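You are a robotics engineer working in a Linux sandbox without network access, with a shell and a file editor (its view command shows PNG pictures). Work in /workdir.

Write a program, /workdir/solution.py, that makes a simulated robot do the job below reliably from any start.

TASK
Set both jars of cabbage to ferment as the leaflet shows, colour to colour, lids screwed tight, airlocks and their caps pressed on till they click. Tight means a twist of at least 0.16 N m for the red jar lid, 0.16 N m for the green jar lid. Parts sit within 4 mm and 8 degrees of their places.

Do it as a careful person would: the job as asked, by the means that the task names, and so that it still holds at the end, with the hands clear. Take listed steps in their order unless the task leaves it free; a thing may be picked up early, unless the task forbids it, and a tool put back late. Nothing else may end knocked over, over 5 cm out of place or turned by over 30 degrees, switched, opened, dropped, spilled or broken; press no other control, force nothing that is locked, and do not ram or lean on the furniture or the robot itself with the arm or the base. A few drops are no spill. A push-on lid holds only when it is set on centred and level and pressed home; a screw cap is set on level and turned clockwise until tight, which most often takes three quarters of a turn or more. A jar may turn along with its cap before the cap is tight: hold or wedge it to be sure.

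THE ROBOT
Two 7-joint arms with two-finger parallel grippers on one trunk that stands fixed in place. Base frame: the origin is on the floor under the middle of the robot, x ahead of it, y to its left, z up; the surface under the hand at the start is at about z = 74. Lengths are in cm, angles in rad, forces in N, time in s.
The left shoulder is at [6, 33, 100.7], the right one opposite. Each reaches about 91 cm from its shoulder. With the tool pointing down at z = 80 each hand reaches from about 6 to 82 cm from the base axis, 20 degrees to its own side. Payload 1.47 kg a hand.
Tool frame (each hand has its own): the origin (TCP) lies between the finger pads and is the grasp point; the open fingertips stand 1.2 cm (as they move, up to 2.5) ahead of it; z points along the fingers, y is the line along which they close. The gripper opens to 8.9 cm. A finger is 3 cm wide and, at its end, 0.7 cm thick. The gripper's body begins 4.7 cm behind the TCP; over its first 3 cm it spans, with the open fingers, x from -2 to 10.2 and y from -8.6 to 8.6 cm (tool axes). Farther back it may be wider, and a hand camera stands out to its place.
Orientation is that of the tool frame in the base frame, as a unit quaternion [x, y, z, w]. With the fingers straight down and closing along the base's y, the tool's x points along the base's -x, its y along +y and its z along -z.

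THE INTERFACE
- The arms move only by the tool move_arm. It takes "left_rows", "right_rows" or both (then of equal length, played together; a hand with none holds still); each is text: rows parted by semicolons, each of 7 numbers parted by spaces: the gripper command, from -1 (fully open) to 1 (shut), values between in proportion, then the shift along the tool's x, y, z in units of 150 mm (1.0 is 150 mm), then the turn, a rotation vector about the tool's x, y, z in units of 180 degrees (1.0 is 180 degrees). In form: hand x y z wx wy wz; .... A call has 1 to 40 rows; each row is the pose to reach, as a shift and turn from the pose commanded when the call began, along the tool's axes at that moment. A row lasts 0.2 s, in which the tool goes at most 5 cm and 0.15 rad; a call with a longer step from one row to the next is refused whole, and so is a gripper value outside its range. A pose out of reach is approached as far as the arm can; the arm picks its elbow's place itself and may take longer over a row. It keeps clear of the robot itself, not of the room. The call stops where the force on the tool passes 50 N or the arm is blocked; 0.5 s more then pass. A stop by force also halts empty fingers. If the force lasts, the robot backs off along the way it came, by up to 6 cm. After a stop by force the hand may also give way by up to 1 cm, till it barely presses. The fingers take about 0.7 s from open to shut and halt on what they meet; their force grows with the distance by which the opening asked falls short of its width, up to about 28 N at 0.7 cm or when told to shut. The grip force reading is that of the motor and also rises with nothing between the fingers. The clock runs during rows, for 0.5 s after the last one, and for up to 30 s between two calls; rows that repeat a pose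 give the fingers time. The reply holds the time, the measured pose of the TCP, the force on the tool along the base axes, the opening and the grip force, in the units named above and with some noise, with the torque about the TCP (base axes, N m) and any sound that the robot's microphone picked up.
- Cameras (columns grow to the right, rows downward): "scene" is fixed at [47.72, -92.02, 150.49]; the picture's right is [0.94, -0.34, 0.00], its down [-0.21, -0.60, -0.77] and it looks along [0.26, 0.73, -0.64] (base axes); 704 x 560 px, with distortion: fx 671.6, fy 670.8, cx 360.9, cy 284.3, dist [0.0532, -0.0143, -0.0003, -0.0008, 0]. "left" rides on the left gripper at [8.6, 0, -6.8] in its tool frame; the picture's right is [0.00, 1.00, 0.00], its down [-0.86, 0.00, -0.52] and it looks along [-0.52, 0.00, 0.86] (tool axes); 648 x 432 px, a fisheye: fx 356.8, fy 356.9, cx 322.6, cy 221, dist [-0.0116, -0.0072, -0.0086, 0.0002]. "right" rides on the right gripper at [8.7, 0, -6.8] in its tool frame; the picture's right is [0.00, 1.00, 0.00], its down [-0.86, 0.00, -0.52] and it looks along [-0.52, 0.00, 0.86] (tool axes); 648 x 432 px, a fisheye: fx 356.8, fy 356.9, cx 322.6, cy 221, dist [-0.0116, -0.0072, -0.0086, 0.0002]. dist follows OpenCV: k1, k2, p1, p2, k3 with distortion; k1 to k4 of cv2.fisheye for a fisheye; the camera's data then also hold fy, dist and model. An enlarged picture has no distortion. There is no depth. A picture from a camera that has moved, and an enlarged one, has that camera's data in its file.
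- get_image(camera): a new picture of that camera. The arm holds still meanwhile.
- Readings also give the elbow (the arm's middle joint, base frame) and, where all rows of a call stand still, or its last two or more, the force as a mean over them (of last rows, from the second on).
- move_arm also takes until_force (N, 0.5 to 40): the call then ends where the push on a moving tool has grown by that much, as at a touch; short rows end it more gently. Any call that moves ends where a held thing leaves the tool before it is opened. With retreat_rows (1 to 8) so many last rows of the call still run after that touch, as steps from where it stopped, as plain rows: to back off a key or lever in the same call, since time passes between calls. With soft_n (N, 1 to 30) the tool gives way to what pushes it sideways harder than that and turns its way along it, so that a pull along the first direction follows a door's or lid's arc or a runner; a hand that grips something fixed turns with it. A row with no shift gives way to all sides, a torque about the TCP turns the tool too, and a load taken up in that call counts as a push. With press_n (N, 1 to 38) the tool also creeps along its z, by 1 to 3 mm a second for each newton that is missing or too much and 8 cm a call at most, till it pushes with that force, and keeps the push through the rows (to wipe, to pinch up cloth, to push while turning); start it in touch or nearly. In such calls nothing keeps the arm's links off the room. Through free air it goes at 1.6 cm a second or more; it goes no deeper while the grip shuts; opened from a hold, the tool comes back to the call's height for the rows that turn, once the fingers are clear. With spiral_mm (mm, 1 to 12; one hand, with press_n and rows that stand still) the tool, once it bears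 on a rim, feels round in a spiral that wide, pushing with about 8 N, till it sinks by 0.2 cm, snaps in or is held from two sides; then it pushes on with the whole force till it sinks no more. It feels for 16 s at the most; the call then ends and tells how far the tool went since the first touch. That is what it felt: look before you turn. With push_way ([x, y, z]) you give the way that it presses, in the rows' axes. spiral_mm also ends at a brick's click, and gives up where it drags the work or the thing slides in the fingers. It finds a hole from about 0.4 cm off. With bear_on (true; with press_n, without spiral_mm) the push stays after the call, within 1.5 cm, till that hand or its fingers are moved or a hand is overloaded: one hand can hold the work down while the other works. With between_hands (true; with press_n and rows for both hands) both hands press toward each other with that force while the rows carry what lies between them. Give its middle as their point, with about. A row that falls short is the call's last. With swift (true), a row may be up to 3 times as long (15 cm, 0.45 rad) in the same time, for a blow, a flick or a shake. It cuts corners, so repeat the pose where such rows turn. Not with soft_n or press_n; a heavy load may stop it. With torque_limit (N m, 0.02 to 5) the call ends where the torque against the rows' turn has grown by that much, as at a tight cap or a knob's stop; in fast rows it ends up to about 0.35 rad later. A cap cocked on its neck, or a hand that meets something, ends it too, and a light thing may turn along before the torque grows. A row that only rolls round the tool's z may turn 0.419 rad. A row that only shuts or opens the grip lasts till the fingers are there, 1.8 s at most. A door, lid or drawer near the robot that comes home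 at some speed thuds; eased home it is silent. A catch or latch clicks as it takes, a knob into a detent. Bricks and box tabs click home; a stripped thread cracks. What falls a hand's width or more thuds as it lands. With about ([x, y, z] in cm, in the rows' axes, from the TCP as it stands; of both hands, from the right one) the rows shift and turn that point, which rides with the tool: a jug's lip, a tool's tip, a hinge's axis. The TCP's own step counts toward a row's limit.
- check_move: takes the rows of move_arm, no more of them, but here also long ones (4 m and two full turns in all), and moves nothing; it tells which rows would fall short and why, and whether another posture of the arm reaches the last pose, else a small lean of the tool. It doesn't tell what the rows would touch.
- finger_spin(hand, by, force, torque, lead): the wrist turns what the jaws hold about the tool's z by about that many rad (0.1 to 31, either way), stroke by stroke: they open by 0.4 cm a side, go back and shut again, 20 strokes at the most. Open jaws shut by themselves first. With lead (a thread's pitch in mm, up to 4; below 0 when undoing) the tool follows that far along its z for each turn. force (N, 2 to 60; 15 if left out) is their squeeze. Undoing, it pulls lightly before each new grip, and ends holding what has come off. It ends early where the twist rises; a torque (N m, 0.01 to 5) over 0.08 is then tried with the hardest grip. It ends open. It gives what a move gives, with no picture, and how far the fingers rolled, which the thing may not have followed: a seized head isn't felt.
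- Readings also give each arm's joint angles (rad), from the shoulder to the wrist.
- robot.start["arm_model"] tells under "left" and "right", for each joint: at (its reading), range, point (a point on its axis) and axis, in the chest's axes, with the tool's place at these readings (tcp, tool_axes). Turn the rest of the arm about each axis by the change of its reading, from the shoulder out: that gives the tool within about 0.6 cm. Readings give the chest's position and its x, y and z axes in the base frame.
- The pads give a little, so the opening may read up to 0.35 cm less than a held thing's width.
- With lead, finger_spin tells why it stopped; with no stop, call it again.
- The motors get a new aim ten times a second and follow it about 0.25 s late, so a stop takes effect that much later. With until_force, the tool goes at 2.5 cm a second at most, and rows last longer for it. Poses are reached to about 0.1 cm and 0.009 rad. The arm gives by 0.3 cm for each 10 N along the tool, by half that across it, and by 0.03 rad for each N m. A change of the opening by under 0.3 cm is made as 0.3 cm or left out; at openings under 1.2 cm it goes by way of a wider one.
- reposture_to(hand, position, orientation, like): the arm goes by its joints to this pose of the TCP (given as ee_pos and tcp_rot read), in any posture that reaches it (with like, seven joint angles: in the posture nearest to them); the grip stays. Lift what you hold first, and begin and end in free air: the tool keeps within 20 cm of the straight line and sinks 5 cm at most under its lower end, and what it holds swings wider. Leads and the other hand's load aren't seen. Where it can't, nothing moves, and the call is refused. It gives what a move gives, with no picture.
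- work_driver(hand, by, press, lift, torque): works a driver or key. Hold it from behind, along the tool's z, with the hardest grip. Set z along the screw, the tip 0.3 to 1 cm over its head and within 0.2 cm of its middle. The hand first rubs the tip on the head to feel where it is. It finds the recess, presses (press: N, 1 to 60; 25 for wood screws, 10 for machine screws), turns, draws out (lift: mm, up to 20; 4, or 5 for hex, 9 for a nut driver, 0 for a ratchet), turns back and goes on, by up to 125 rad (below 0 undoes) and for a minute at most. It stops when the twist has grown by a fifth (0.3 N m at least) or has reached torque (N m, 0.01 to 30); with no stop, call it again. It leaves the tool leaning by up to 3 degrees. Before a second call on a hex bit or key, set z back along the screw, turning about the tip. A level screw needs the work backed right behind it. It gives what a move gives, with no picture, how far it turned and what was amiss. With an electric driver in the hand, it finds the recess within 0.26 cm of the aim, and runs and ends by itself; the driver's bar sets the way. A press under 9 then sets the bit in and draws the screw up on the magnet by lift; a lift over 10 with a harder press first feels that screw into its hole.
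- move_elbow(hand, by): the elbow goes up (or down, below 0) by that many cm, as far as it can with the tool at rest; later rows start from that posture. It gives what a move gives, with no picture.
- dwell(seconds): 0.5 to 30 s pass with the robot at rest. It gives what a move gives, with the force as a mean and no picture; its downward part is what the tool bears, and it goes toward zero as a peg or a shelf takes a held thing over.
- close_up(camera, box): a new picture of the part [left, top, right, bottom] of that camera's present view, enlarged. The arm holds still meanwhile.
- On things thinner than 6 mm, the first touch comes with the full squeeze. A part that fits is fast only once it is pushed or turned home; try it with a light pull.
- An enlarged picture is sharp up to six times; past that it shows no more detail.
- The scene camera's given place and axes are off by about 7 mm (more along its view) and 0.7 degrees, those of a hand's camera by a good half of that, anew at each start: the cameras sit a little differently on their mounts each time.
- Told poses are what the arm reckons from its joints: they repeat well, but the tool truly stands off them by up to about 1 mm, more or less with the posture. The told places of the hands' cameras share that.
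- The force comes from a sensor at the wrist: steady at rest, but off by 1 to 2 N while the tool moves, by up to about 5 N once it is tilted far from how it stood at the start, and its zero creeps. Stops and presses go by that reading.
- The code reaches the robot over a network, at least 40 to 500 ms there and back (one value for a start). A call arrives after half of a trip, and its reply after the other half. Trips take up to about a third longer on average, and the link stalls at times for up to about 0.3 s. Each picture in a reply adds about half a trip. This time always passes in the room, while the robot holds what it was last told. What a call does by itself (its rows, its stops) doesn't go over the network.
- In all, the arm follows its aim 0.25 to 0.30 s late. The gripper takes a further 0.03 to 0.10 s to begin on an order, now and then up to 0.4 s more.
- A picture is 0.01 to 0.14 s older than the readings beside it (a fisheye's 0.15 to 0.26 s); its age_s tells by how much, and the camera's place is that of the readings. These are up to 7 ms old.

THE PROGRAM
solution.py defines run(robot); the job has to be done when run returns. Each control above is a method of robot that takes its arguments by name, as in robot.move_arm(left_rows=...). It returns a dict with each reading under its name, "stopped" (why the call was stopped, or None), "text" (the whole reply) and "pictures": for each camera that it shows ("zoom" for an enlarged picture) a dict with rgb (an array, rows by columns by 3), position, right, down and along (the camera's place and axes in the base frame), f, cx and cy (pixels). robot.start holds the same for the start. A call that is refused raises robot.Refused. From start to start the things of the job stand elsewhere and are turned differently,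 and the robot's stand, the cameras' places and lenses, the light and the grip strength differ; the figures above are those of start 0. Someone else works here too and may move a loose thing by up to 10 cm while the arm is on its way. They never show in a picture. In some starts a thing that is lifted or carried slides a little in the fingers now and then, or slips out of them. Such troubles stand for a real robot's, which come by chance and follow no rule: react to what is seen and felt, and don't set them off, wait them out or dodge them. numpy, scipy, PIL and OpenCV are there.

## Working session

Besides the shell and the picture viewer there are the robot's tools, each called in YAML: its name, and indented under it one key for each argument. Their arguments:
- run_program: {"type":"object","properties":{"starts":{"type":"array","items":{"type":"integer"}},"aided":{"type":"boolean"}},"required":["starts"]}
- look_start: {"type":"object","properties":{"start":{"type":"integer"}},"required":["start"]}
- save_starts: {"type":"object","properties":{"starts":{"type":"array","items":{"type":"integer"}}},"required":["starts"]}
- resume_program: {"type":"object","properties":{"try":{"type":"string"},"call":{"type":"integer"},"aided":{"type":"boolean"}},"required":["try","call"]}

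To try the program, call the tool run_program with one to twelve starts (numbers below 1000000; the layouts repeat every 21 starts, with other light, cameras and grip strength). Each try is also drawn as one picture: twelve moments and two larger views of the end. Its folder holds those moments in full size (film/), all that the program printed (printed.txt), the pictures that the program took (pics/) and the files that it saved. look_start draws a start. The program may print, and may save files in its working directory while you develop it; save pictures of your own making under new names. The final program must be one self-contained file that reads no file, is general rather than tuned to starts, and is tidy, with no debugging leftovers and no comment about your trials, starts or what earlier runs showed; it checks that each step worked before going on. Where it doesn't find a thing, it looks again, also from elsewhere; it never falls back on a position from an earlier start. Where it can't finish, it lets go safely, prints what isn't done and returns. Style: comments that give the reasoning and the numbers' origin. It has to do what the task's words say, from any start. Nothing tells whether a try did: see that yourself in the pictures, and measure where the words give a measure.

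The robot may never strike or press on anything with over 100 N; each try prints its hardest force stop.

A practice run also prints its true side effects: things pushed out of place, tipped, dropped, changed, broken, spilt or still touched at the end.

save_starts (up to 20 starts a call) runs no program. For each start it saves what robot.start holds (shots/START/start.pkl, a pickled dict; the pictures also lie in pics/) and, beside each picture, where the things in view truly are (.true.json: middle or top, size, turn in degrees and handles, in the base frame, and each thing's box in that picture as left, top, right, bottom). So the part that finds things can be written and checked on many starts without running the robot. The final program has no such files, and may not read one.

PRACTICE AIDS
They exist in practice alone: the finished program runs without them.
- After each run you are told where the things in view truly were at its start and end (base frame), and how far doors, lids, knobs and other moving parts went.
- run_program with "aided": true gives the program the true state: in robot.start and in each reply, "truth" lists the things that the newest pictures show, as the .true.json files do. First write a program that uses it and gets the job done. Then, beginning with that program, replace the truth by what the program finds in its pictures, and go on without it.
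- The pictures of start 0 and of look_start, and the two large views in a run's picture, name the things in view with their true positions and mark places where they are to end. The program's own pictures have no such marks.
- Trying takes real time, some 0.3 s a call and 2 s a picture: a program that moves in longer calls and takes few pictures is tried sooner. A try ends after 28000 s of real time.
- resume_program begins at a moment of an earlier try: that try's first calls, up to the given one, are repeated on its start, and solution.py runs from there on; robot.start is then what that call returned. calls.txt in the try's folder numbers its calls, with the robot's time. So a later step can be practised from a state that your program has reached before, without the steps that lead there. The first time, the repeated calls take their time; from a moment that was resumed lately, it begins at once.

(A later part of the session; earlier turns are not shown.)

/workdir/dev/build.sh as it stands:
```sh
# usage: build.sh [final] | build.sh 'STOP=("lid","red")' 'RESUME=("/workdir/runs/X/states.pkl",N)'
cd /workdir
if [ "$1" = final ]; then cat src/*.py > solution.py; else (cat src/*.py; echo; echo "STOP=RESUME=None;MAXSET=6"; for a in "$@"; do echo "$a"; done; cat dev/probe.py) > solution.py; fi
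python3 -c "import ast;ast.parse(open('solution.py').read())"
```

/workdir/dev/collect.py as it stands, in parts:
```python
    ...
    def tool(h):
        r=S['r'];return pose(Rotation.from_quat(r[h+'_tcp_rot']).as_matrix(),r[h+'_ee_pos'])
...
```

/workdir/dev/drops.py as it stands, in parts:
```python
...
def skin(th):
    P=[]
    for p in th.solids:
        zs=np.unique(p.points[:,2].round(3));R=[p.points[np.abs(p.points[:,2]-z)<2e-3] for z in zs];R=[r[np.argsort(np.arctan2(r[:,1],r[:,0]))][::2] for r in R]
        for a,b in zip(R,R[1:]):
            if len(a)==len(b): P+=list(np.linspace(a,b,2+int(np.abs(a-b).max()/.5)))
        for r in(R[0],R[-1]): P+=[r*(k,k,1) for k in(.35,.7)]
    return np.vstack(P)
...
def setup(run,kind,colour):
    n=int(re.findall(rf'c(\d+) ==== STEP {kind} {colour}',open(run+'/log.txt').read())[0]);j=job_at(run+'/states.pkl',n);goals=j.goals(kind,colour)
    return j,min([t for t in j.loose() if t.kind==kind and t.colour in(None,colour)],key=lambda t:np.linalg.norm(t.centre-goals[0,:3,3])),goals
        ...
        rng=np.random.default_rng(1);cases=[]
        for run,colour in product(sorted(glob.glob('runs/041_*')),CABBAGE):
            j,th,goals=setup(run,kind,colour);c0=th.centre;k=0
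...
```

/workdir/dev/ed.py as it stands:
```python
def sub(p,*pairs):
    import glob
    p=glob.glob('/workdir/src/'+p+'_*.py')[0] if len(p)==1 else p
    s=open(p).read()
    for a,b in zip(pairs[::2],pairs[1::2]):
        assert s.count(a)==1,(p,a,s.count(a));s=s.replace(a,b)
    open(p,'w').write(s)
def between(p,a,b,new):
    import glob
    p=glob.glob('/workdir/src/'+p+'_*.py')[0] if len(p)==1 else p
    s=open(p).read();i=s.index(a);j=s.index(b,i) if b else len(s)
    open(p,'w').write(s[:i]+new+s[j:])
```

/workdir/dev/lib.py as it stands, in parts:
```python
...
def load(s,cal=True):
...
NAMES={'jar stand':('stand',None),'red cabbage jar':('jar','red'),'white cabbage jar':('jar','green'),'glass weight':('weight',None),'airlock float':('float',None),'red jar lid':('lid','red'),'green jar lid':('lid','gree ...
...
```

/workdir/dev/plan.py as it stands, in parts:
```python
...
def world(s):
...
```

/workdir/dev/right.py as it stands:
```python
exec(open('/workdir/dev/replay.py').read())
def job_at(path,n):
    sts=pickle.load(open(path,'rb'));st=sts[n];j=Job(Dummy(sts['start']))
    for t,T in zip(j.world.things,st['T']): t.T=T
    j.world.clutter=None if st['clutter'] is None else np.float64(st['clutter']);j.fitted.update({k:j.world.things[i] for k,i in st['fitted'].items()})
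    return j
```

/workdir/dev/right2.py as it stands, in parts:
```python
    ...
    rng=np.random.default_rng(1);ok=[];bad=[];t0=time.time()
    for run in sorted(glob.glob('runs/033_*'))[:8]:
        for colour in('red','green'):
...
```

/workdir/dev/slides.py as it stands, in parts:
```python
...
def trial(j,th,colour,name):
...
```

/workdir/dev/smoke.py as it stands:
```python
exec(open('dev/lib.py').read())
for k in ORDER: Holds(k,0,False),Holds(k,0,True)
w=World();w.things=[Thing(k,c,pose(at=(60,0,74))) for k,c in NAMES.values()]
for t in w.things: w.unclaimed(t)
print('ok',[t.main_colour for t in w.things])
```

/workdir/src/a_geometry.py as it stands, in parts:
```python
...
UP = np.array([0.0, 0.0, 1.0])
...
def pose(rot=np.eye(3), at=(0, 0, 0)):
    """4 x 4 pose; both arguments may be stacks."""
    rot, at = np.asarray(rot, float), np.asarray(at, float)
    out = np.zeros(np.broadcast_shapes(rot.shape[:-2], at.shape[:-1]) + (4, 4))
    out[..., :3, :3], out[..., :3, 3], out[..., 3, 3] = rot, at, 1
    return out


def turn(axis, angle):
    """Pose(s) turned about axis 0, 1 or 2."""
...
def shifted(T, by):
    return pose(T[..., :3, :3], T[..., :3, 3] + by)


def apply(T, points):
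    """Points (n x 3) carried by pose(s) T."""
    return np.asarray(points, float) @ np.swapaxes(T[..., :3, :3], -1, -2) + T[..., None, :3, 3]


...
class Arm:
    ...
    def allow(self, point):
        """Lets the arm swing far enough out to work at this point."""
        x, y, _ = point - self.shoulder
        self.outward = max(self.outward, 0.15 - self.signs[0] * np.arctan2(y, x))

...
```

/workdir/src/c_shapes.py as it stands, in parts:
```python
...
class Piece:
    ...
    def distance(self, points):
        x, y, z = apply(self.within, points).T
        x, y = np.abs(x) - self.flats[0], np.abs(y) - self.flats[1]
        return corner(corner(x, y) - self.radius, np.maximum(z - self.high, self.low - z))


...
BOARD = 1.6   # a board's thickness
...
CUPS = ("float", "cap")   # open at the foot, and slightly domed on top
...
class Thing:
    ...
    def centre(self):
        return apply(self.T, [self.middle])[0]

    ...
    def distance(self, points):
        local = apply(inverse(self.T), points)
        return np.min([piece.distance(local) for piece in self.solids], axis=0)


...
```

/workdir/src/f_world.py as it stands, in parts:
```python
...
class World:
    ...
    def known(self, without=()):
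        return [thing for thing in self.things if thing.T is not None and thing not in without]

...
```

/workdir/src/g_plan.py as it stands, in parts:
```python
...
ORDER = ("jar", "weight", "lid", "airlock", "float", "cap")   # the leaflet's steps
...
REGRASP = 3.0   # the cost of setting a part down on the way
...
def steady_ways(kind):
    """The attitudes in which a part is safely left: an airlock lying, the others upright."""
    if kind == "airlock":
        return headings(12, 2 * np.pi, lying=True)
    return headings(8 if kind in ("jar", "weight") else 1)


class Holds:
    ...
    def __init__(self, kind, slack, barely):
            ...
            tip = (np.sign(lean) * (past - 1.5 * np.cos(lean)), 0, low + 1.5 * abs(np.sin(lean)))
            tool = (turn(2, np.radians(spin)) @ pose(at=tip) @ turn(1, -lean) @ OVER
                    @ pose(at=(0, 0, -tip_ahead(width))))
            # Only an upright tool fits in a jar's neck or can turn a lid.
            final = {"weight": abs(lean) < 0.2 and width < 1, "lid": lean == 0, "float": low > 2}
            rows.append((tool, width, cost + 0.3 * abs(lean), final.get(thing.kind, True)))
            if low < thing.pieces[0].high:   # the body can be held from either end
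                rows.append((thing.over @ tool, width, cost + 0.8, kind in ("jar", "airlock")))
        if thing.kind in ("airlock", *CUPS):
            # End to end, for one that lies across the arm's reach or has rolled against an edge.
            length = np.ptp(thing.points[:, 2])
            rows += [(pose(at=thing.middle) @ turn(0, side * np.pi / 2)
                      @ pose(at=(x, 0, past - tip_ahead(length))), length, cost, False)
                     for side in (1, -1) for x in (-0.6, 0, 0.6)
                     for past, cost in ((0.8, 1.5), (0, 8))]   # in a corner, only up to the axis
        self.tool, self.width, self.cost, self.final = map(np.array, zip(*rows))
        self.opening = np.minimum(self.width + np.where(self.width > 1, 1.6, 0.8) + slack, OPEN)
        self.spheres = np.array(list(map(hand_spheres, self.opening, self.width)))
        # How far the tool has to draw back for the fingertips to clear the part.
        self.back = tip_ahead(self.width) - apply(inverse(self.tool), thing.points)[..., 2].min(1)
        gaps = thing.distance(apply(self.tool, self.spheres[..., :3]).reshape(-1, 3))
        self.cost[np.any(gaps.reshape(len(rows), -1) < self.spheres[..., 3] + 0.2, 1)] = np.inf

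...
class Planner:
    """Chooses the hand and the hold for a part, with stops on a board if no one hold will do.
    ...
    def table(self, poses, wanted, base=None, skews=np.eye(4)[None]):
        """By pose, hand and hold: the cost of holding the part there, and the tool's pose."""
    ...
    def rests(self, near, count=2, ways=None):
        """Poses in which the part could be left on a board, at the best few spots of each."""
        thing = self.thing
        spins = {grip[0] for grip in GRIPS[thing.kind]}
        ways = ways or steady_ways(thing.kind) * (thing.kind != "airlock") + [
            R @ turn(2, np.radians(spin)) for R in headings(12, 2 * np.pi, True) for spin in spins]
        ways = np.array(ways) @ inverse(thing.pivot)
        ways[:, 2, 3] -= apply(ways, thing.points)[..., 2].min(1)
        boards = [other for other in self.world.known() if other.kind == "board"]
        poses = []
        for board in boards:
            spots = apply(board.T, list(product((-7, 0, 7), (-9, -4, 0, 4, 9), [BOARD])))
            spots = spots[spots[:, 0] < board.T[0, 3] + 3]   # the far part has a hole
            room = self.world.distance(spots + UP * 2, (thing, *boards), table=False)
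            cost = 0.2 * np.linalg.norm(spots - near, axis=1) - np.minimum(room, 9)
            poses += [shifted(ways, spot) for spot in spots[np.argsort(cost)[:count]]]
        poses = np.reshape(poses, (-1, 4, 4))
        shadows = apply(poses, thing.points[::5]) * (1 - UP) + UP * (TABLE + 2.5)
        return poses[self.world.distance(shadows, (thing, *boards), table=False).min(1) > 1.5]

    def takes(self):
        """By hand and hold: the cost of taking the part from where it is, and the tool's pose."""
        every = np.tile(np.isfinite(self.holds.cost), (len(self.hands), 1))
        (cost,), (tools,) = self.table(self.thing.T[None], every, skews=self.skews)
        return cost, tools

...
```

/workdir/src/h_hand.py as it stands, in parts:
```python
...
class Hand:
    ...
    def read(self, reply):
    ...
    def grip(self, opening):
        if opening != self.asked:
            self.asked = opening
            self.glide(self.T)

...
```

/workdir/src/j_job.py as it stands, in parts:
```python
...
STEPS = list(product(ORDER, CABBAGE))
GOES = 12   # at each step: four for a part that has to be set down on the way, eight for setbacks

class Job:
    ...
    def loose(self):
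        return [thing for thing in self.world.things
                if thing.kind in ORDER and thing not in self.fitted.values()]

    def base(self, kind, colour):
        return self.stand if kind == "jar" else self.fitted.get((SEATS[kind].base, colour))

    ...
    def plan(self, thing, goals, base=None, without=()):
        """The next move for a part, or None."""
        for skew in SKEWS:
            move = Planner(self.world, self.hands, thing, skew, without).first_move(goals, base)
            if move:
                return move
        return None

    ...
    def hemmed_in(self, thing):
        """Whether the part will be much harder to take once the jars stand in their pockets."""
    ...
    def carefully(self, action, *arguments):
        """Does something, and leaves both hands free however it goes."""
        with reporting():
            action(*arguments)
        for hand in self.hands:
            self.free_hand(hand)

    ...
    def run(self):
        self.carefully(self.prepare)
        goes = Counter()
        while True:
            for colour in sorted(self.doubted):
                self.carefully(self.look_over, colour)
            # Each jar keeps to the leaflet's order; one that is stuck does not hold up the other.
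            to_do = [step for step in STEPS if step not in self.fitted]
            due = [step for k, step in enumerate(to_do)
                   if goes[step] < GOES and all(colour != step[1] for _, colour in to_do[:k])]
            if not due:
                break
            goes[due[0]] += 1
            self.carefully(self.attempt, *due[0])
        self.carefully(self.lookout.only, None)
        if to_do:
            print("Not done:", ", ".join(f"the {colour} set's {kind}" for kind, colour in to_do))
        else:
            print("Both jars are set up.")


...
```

```bash
cd /workdir && rm -rf backup/src_046 && cp -r src backup/src_046 && cat > dev/moved.py <<'E'
"""usage: moved.py RUNPREFIX [KIND..]: each part shifted by 5..10 cm to a free place on the same level."""
import sys;B=sys.argv[1:];sys.argv=sys.argv[:1];exec(open('/workdir/dev/slides.py').read())
n=Counter();bad=Counter()
for run in sorted(glob.glob(f'runs/{B[0]}_*')):
    for s,(kind,colour) in enumerate(STEPS):
        if B[1:] and kind not in B[1:]: continue
        rng=np.random.default_rng([s,int(run.split('start')[1])])
        j,th,goals=setup(run,kind,colour);T0=th.T;k=0;g0=j.world.distance(apply(T0,skin(th)),[th]).min()
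        for _ in range(40):
            a=rng.uniform(0,6.3);th.T=shifted(T0,rng.uniform(5,10)*np.array([np.cos(a),np.sin(a),0]));P=apply(th.T,skin(th))
            if th.centre[0]<43 or abs(j.world.distance(P,[th]).min()-g0)>.3 or j.world.distance(P,[th]+[t for t in j.world.things if t.kind=='board'],table=False).min()<1: continue
            for h in j.hands: h.arm.allow(th.centre)
            n[kind]+=1;k+=1
            if not j.plan(th,goals,j.base(kind,colour)):
                others=sorted(j.loose(),key=lambda t:np.linalg.norm(t.centre-th.centre))[1:4]
                if not any(np.linalg.norm(o.centre-th.centre)<16 and j.plan(th,goals,j.base(kind,colour),[o]) for o in others):
                    bad[kind]+=1;trial(j,th,colour,f'{run[-3:]} {colour} {kind} {th.centre.round(1)} axis {th.T[:3,2].round(1)}')
            if k==2: break
print(n,bad)
E
export OMP_NUM_THREADS=1 OPENBLAS_NUM_THREADS=1
python3 dev/moved.py 041 > /tmp/d1.txt 2>&1 &
python3 dev/moved.py 033 > /tmp/d2.txt 2>&1 &
wait; cat /tmp/d1.txt /tmp/d2.txt
```

```text
120 green airlock [ 90.1 -60.3  75.6] axis [ 0.1  1.  -0. ] [41. 38.  2.] STUCK -> None 1s
129 red jar [98.8 28.7 77. ] axis [1.  0.2 0. ] [-28.  30.   3.] drag left w6.0 [-8.  0.] tilt45 -> 6.1 5s
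129 red jar [101.   38.1  77. ] axis [1.  0.2 0. ] [-37.  33.   3.] drag left w6.0 [-12.   0.] tilt59 -> 6.0 5s
129 red lid [ 64.7 -22.8  76.9] axis [ 0. -0.  1.] [24. -4.  3.] drag right w5.95 [0. 4.] tilt15 drag right w5.95 [0. 4.] tilt7 -> 0.3 12s
130 green jar [ 97.1 -57.   77. ] axis [ 1.  -0.1  0. ] [43. 32.  3.] drag right w6.0 [-8.  0.] tilt45 -> 12.1 4s
Counter({'jar': 48, 'weight': 48, 'lid': 48, 'airlock': 48, 'float': 48, 'cap': 46}) Counter({'jar': 3, 'airlock': 1, 'lid': 1})
108 red lid [ 70.2 -16.9  76.9] axis [-0. -0.  1.] [18.  2.  3.] drag right w5.95 [2. 3.] tilt15 drag right w5.95 [ 3. -2.] tilt7 -> None 13s
108 red lid [ 70.1 -18.6  76.9] axis [-0. -0.  1.] [20.  1.  3.] drag right w5.95 [2. 3.] tilt15 drag right w5.95 [-3.  2.] tilt7 -> 0.4 12s
109 green jar [ 97.7 -50.8  77. ] axis [ 1.  -0.1  0. ] [37. 33.  3.] drag right w6.0 [-8.  0.] tilt60 -> 11.5 4s
110 red airlock [95.2 29.3 75.6] axis [ 1.  -0.2 -0. ] [-46.  25.   2.] STUCK -> None 1s
Counter({'jar': 48, 'weight': 48, 'lid': 48, 'airlock': 48, 'float': 48, 'cap': 48}) Counter({'lid': 2, 'jar': 1, 'airlock': 1})
```

```bash
cd /workdir && cat > /tmp/e.py <<'E'
exec(open('/workdir/dev/ed.py').read())
between('g','    def first_move(self','        if not np.isfinite(total.min()):','''    def by_way_of(self, rests, wanted, put, goal):
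        """By rest, hand and hold: the cost of leaving the part there and getting it to the goal,
        where putting it costs `put`."""
        thing = self.thing
        rolling = (rests[:, 2, 2] < 0.5) & (thing.kind not in ("jar", "airlock"))
        detour = REGRASP + 0.02 * np.linalg.norm(rests[:, :2, 3] - goal[:2], axis=1)
        detour += 3 * rolling   # on their rims these may roll away
        there, onward = self.table(rests, wanted)[0], put
        # Leaning fingertips reach 2.2 cm past the axis. Where they meet the board first,
        # the part can still be laid down, by letting it fall the last bit.
        laying, fall = there.copy(), 2.45 - thing.pieces[0].radius
        if fall > 0:
            raised = self.table(shifted(rests[rolling], UP * fall), wanted)[0]
            laying[rolling] = np.minimum(there[rolling], raised + 1 + 3 * fall)
        for _ in range(3):   # enough to right a part that lies upside down
            cost = laying + (detour + np.min(there + onward, (1, 2)))[:, None, None]
            onward = np.minimum(put, cost.min(0, initial=np.inf))
        return cost

    def first_move(self, goals, base=None):
        """The first move on the cheapest way to one of the goals, or None.

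        With a base the goals are the part's seat on it, otherwise places to leave it.
        """
        holds, goal = self.holds, goals[0, :3, 3]
        every = np.tile(np.isfinite(holds.cost), (len(self.hands), 1))
        take, grasps = self.takes()
        leave = self.table(goals, every & holds.final if base else np.isfinite(take), base)[0]
        put = leave.min(0, initial=np.inf)
        total, ends = take + put, goals
        if total.min() > take.min() + put.min() + REGRASP:
            # First the likeliest holds and the best spots, as that is quick. But to pass a part
            # from hand to hand, only a spot well in front of the jars may do.
            likely = np.any([cost < np.sort(cost, None)[16] for cost in (take, put)], 0)
            best = self.rests(goal)
            more = np.vstack([best, self.rests(goal, 9, steady_ways(self.thing.kind))])
            for rests, wanted in ((best, likely), (best, every), (more, every)):
                by_way = self.by_way_of(rests, wanted, put, goal)
                longer = take + by_way.min(0, initial=np.inf)
                if longer.min() < total.min():
                    total, ends, leave = longer, rests, by_way
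                if np.isfinite(total.min()):
                    break
''')
E
python3 /tmp/e.py && python3 dev/smoke.py && cat > dev/swap.py <<'E'
"""usage: swap.py RUNPREFIX N [KIND..]: each part put where one of its kind stands in some other layout (jittered, any heading)."""
import sys;B=sys.argv[1:];sys.argv=sys.argv[:1];exec(open('/workdir/dev/slides.py').read())
n=Counter();bad=Counter();pool={k:[] for k in ORDER};dear=[]
for run in sorted(glob.glob('runs/041_*')+glob.glob('runs/033_*')):
    sts=pickle.load(open(run+'/states.pkl','rb'));tr=sts['start']['truth'];j=setup(run,'jar','red')[0]
    for t in j.loose():
        if t.T is not None and any(NAMES.get(x['name'],[0])[0]==t.kind and np.linalg.norm(t.centre-x['centre'])<1 for x in tr): pool[t.kind].append((t.T,t.centre))
pool['lid']=pool['lid']+[(T,c) for (T,_),(_,c) in zip(pool['lid'],pool['cap']+pool['weight'])]
for run in sorted(glob.glob(f'runs/{B[0]}_*')):
    for s,(kind,colour) in enumerate(STEPS):
        if B[2:] and kind not in B[2:]: continue
        rng=np.random.default_rng([s,int(run.split('start')[1])]);j,th,goals=setup(run,kind,colour);k=0;S=skin(th);boards=[t for t in j.world.things if t.kind=='board'];rest_=[t for t in j.world.things if t not in boards]
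        for _ in range(80):
            T,c=pool[kind][rng.integers(len(pool[kind]))];lying=abs(T[2,2])<.5
            R=turn(2,rng.normal(0,.15) if lying and c[0]>75 else rng.uniform(0,6.3))[:3,:3]@T[:3,:3]
            th.T=pose(R,c+rng.normal(0,1.5,3)*(1-UP)+UP*3)@pose(at=-th.middle)
            for _ in range(25): th.T[2,3]-=j.world.distance(apply(th.T,S),rest_).min()
            if th.centre[0]<43 or th.centre[2]>83 or j.world.distance(apply(th.T,S),[th]+boards,table=False).min()<2: continue
            for h in j.hands: h.arm.allow(th.centre)
            if kind!='jar':
                j0,t0,_=setup(run,'jar','red');t0=j0.world.things[j.world.things.index(th)];t0.T=th.T
                for h in j0.hands: h.arm.allow(th.centre)
                if j0.hemmed_in(t0): n['aside']+=1;continue
            n[kind]+=1;k+=1;m=j.plan(th,goals,j.base(kind,colour));name=f'{run[-3:]} {colour} {kind} {th.centre.round(1)} axis {th.T[:3,2].round(1)}'
            if m and not m.final and m.ends[0,2,2]<.5 and kind not in('jar','airlock'): print('ON RIM',name,round(m.cost,1),flush=True)
            if not m:
                others=sorted(j.loose(),key=lambda t:np.linalg.norm(t.centre-th.centre))[1:4]
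                if not any(np.linalg.norm(o.centre-th.centre)<16 and j.plan(th,goals,j.base(kind,colour),[o]) for o in others):
                    bad[kind]+=1;trial(j,th,colour,name)
            if k==int(B[1]): break
print(n,bad)
E
export OMP_NUM_THREADS=1 OPENBLAS_NUM_THREADS=1
(python3 dev/moved.py 041 lid; python3 dev/swap.py 041 4 jar weight lid airlock cap) > /tmp/d1.txt 2>&1 &
(python3 dev/moved.py 033 lid; python3 dev/swap.py 033 4 jar weight lid airlock cap) > /tmp/d2.txt 2>&1 &
wait; cat /tmp/d1.txt /tmp/d2.txt
```

```text
ok ['red', 'purple', 'pale', 'grey', 'grey', 'red', 'green', 'red', 'green', 'red', 'green', 'board', 'board', 'paper']
129 red lid [ 64.7 -22.8  76.9] axis [ 0. -0.  1.] [24. -4.  3.] drag right w5.95 [0. 4.] tilt15 drag right w5.95 [0. 4.] tilt7 -> 0.3 17s
Counter({'lid': 48}) Counter({'lid': 1})
127 green airlock [ 92.9 -55.   75.6] axis [ 0.8  0.6 -0. ] [53. 28.  2.] STUCK -> None 1s
129 red lid [ 62.4 -37.   76.9] axis [0. 0. 1.] [38. -6.  3.] drag right w5.95 [ 3. -2.] tilt15 drag right w5.95 [-0. -4.] tilt7 -> None 24s
129 red lid [ 72.4 -40.5  76.9] axis [0. 0. 1.] [42.  4.  3.] drag right w5.95 [-0. -4.] tilt7 drag right w5.95 [ 3. -2.] tilt7 -> None 22s
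129 red lid [ 54.2 -42.4  76.9] axis [0. 0. 1.] [ 44. -14.   3.] drag right w5.95 [-3.  2.] tilt1 drag right w5.95 [0. 4.] tilt1 -> None 21s
Counter({'jar': 96, 'weight': 96, 'lid': 96, 'airlock': 96, 'cap': 96, 'aside': 5}) Counter({'lid': 3, 'airlock': 1})
108 red lid [ 70.2 -16.9  76.9] axis [-0. -0.  1.] [18.  2.  3.] drag right w5.95 [2. 3.] tilt15 drag right w5.95 [ 3. -2.] tilt7 -> None 21s
108 red lid [ 70.1 -18.6  76.9] axis [-0. -0.  1.] [20.  1.  3.] drag right w5.95 [2. 3.] tilt15 drag right w5.95 [-3.  2.] tilt7 -> 0.4 19s
Counter({'lid': 48}) Counter({'lid': 2})
Counter({'jar': 96, 'weight': 96, 'lid': 96, 'airlock': 96, 'cap': 96, 'aside': 4}) Counter()
```

```bash
cd /workdir && cat > /tmp/t.py <<'E'
import sys;sys.argv=sys.argv[:1];exec(open('/workdir/dev/drops.py').read())
j,th,goals=setup('runs/041_start129','lid','red');th.T=shifted(th.T,(62.4-th.centre[0],-37-th.centre[1],0))
for t in j.world.known(): print(t,t.centre.round(0),end='; ')
P=Planner(j.world,j.hands,th);H=P.holds;every=np.tile(np.isfinite(H.cost),(2,1));lean=np.degrees(np.arccos(-H.tool[:,2,2])).round().astype(int)
def show(name,c): print(name,'L',sorted(set(lean[np.isfinite(c[0])].tolist())),'R',sorted(set(lean[np.isfinite(c[1])].tolist())))
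print();show('holds',np.where(every,0,np.inf));show('take',P.takes()[0]);show('put',P.table(goals,every&H.final,j.base('lid','red'))[0][0])
R=P.rests(goals[0,:3,3],9,steady_ways('lid'))
for r,c in zip(R,P.table(R,every)[0]): show(r[:2,3].round(0),c)
E
python3 /tmp/t.py
```

```text
stand [69.  1. 76.]; board [ 66. -29.  75.]; board [69. 31. 75.]; leaflet [97. -2. 87.]; red jar [69.  7. 82.]; green jar [69. -5. 82.]; weight [69. -5. 87.]; weight [68.  7. 87.]; red lid [ 62. -37.  77.]; green lid [70. 40. 77.]; red airlock [53.  8. 76.]; green airlock [64. 24. 77.]; float [ 67. -30.  78.]; float [70. 31. 78.]; red cap [ 50. -32.  76.]; green cap [55. 34. 76.]; 
holds L [0, 7, 15, 30, 45, 60, 75, 90, 105, 120, 135, 150, 165, 173, 180] R [0, 7, 15, 30, 45, 60, 75, 90, 105, 120, 135, 150, 165, 173, 180]
take L [] R [0, 7, 15, 30, 45, 60, 75]
put L [0] R []
[ 59. -21.] L [15, 30, 45, 60, 75] R [0, 7, 15, 30, 45, 60, 75]
[ 64. -22.] L [30, 45, 60] R [0, 7, 15, 30, 45, 60, 75]
[ 68. -22.] L [30, 45, 60] R [0, 7, 15, 30, 45, 60]
[ 58. -28.] L [30, 45, 60] R [0, 7, 15, 30, 45, 60, 75]
[ 61. -36.] L [] R [0, 7, 15, 30, 45, 60, 75]
[ 69. -37.] L [] R [0, 7, 15, 30, 45, 60, 75]
[ 65. -36.] L [] R [0, 7, 15, 30, 45, 60, 75]
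[ 56. -35.] L [45, 60] R [0, 7, 15, 30, 45, 60, 75]
```

```bash
cd /workdir && cat > /tmp/e.py <<'E'
exec(open('/workdir/dev/ed.py').read())
sub('g','''        poses = []
        for board in boards:
            spots = apply(board.T, list(product((-7, 0, 7), (-9, -4, 0, 4, 9), [BOARD])))
''','''        # These keep 6 cm from the edges, which is what a lying jar needs.
        grid, poses = list(product(np.linspace(-7, 7, 9), np.linspace(-9, 9, 13), [BOARD])), []
        for board in boards:
            spots = apply(board.T, grid)
''','''            poses += [shifted(ways, spot) for spot in spots[np.argsort(cost)[:count]]]
''','''            for _ in range(count):
                spot = spots[np.argmin(cost)]
                poses.append(shifted(ways, spot))
                cost += 99 * (np.linalg.norm(spots - spot, axis=1) < 4)   # the next is elsewhere
''')
sub('j','GOES = 12   # at each step: four for a part that has to be set down on the way, eight for setbacks','''GOES = 10   # at each step: four for a part that has to be set down on the way, six for setbacks
LAST_GOES = 4   # for a step that is stuck, once the other jar's parts have left the table''')
between('j','''            due = [step for k''','''        self.carefully(self.lookout.only, None)''','''            due = [step for k, step in enumerate(to_do) if goes[step] < GOES + LAST_GOES
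                   and all(colour != step[1] for _, colour in to_do[:k])]
            if not due:
                break
            step = min(due, key=lambda step: goes[step] >= GOES)
            goes[step] += 1
            self.carefully(self.attempt, *step)
''')
E
python3 /tmp/e.py && python3 dev/smoke.py
export OMP_NUM_THREADS=1 OPENBLAS_NUM_THREADS=1
(python3 dev/moved.py 041 lid; python3 dev/swap.py 041 4 jar weight lid airlock cap) > /tmp/d1.txt 2>&1 &
(python3 dev/moved.py 033 lid; python3 dev/swap.py 033 4 jar weight lid airlock cap) > /tmp/d2.txt 2>&1 &
wait; cat /tmp/d1.txt /tmp/d2.txt
```

```text
ok ['red', 'purple', 'pale', 'grey', 'grey', 'red', 'green', 'red', 'green', 'red', 'green', 'board', 'board', 'paper']
Counter({'lid': 48}) Counter()
127 green airlock [ 92.9 -55.   75.6] axis [ 0.8  0.6 -0. ] [53. 28.  2.] STUCK -> None 1s
Counter({'jar': 96, 'weight': 96, 'lid': 96, 'airlock': 96, 'cap': 96, 'aside': 5}) Counter({'airlock': 1})
Counter({'lid': 48}) Counter()
Counter({'jar': 96, 'weight': 96, 'lid': 96, 'airlock': 96, 'cap': 96, 'aside': 4}) Counter()
```

```bash
cd /workdir && export OMP_NUM_THREADS=1 OPENBLAS_NUM_THREADS=1
(python3 dev/drops.py test jar weight lid) > /tmp/d1.txt 2>&1 &
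(python3 dev/drops.py test airlock cap float) > /tmp/d2.txt 2>&1 &
wait; cat /tmp/d1.txt /tmp/d2.txt | grep -v "by stand"
```

```text
jar ok 72 of 72 median 1.6 37s
weight ok 57 of 72 median 14.5 284s
lid ok 68 of 72 median 5.8 73s
airlock ok 71 of 72 median 1.2 22s
cap ok 63 of 72 median 9.6 136s
float ok 68 of 72 median 5.9 232s
```

```bash
cd /workdir && cat > /tmp/e.py <<'E'
exec(open('/workdir/dev/ed.py').read())
sub('g','''        if thing.kind in ("airlock", *CUPS):
''','''        if thing.kind in ("weight", "airlock", *CUPS):
''','''            rows += [(pose(at=thing.middle) @ turn(0, side * np.pi / 2)
''','''            rows += [(turn(2, np.radians(spin)) @ pose(at=thing.middle) @ turn(0, side * np.pi / 2)
''','''                     for side in (1, -1) for x in (-0.6, 0, 0.6)
''','''                     for spin in {grip[0] for grip in grips}
                     for side in (1, -1) for x in (-0.6, 0, 0.6)
''')
E
python3 /tmp/e.py && python3 dev/smoke.py; export OMP_NUM_THREADS=1 OPENBLAS_NUM_THREADS=1
python3 dev/slides.py weight > /tmp/d1.txt 2>&1 &
cat > /tmp/t.py <<'E'
import sys;sys.argv=sys.argv[:1];exec(open('/workdir/dev/drops.py').read())
C=Counter()
for run in sorted(glob.glob('runs/041_*')+glob.glob('runs/033_*')):
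    for kind,colour in STEPS:
        j,th,goals=setup(run,kind,colour)
        for h in j.hands: h.arm.allow(th.centre)
        m=j.plan(th,goals,j.base(kind,colour));C[kind,m and float(m.width),m and m.final]+=1
print(sorted(C.items(),key=str))
E
python3 /tmp/t.py; wait; cat /tmp/d1.txt
```

```text
ok ['red', 'purple', 'pale', 'grey', 'grey', 'red', 'green', 'red', 'green', 'red', 'green', 'board', 'board', 'paper']
[(('airlock', 3.2, False), 2), (('airlock', 3.2, True), 37), (('airlock', 7.08, False), 9), (('cap', 3.8, True), 48), (('float', 2.2, True), 48), (('jar', 6.0, False), 7), (('jar', 6.0, True), 35), (('jar', 7.0, False), 4), (('jar', 7.0, True), 2), (('lid', 5.95, False), 16), (('lid', 5.95, True), 32), (('weight', 0.8, False), 6), (('weight', 0.8, True), 41), (('weight', 4.4, False), 1)]
weight 0 [-9. -8.  2.] -> 13.7 10s
weight 1 [-9. -8.  2.] -> 13.6 10s
weight 6 [6. 7. 2.] -> 21.0 10s
weight 9 [-3.  7.  2.] STUCK -> None 1s
weight 13 [-15.   2.   2.] -> 6.4 4s
weight 14 [-12.  -7.   2.] -> 13.7 10s
weight 16 [14.  0.  2.] STUCK -> None 1s
weight 21 [19. -4.  2.] -> 21.2 10s
weight 29 [15. -7.  2.] -> 20.6 10s
weight 32 [-18.   7.   2.] -> 20.2 10s
weight 40 [14. -4.  2.] -> 17.4 8s
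weight 44 [1. 3. 5.] STUCK -> None 1s
weight 45 [-29.  21.   2.] -> 14.3 10s
weight 48 [-0. -1.  4.] STUCK -> None 1s
weight 50 [-1.  1.  5.] STUCK -> None 1s
weight 53 [12. 16.  2.] -> 14.3 10s
weight 59 [ 14. -11.   2.] -> 13.5 9s
weight 60 [-14.  -2.   1.] STUCK -> None 1s
weight 65 [15.  4.  2.] STUCK -> None 1s
weight 68 [-15. -16.   2.] -> 13.4 11s
```

```bash
cd /workdir && cp -r src backup/src_047 && bash dev/build.sh 'MAXSET=10' && python3 dev/smoke.py
```

```text
ok ['red', 'purple', 'pale', 'grey', 'grey', 'red', 'green', 'red', 'green', 'red', 'green', 'board', 'board', 'paper']
```

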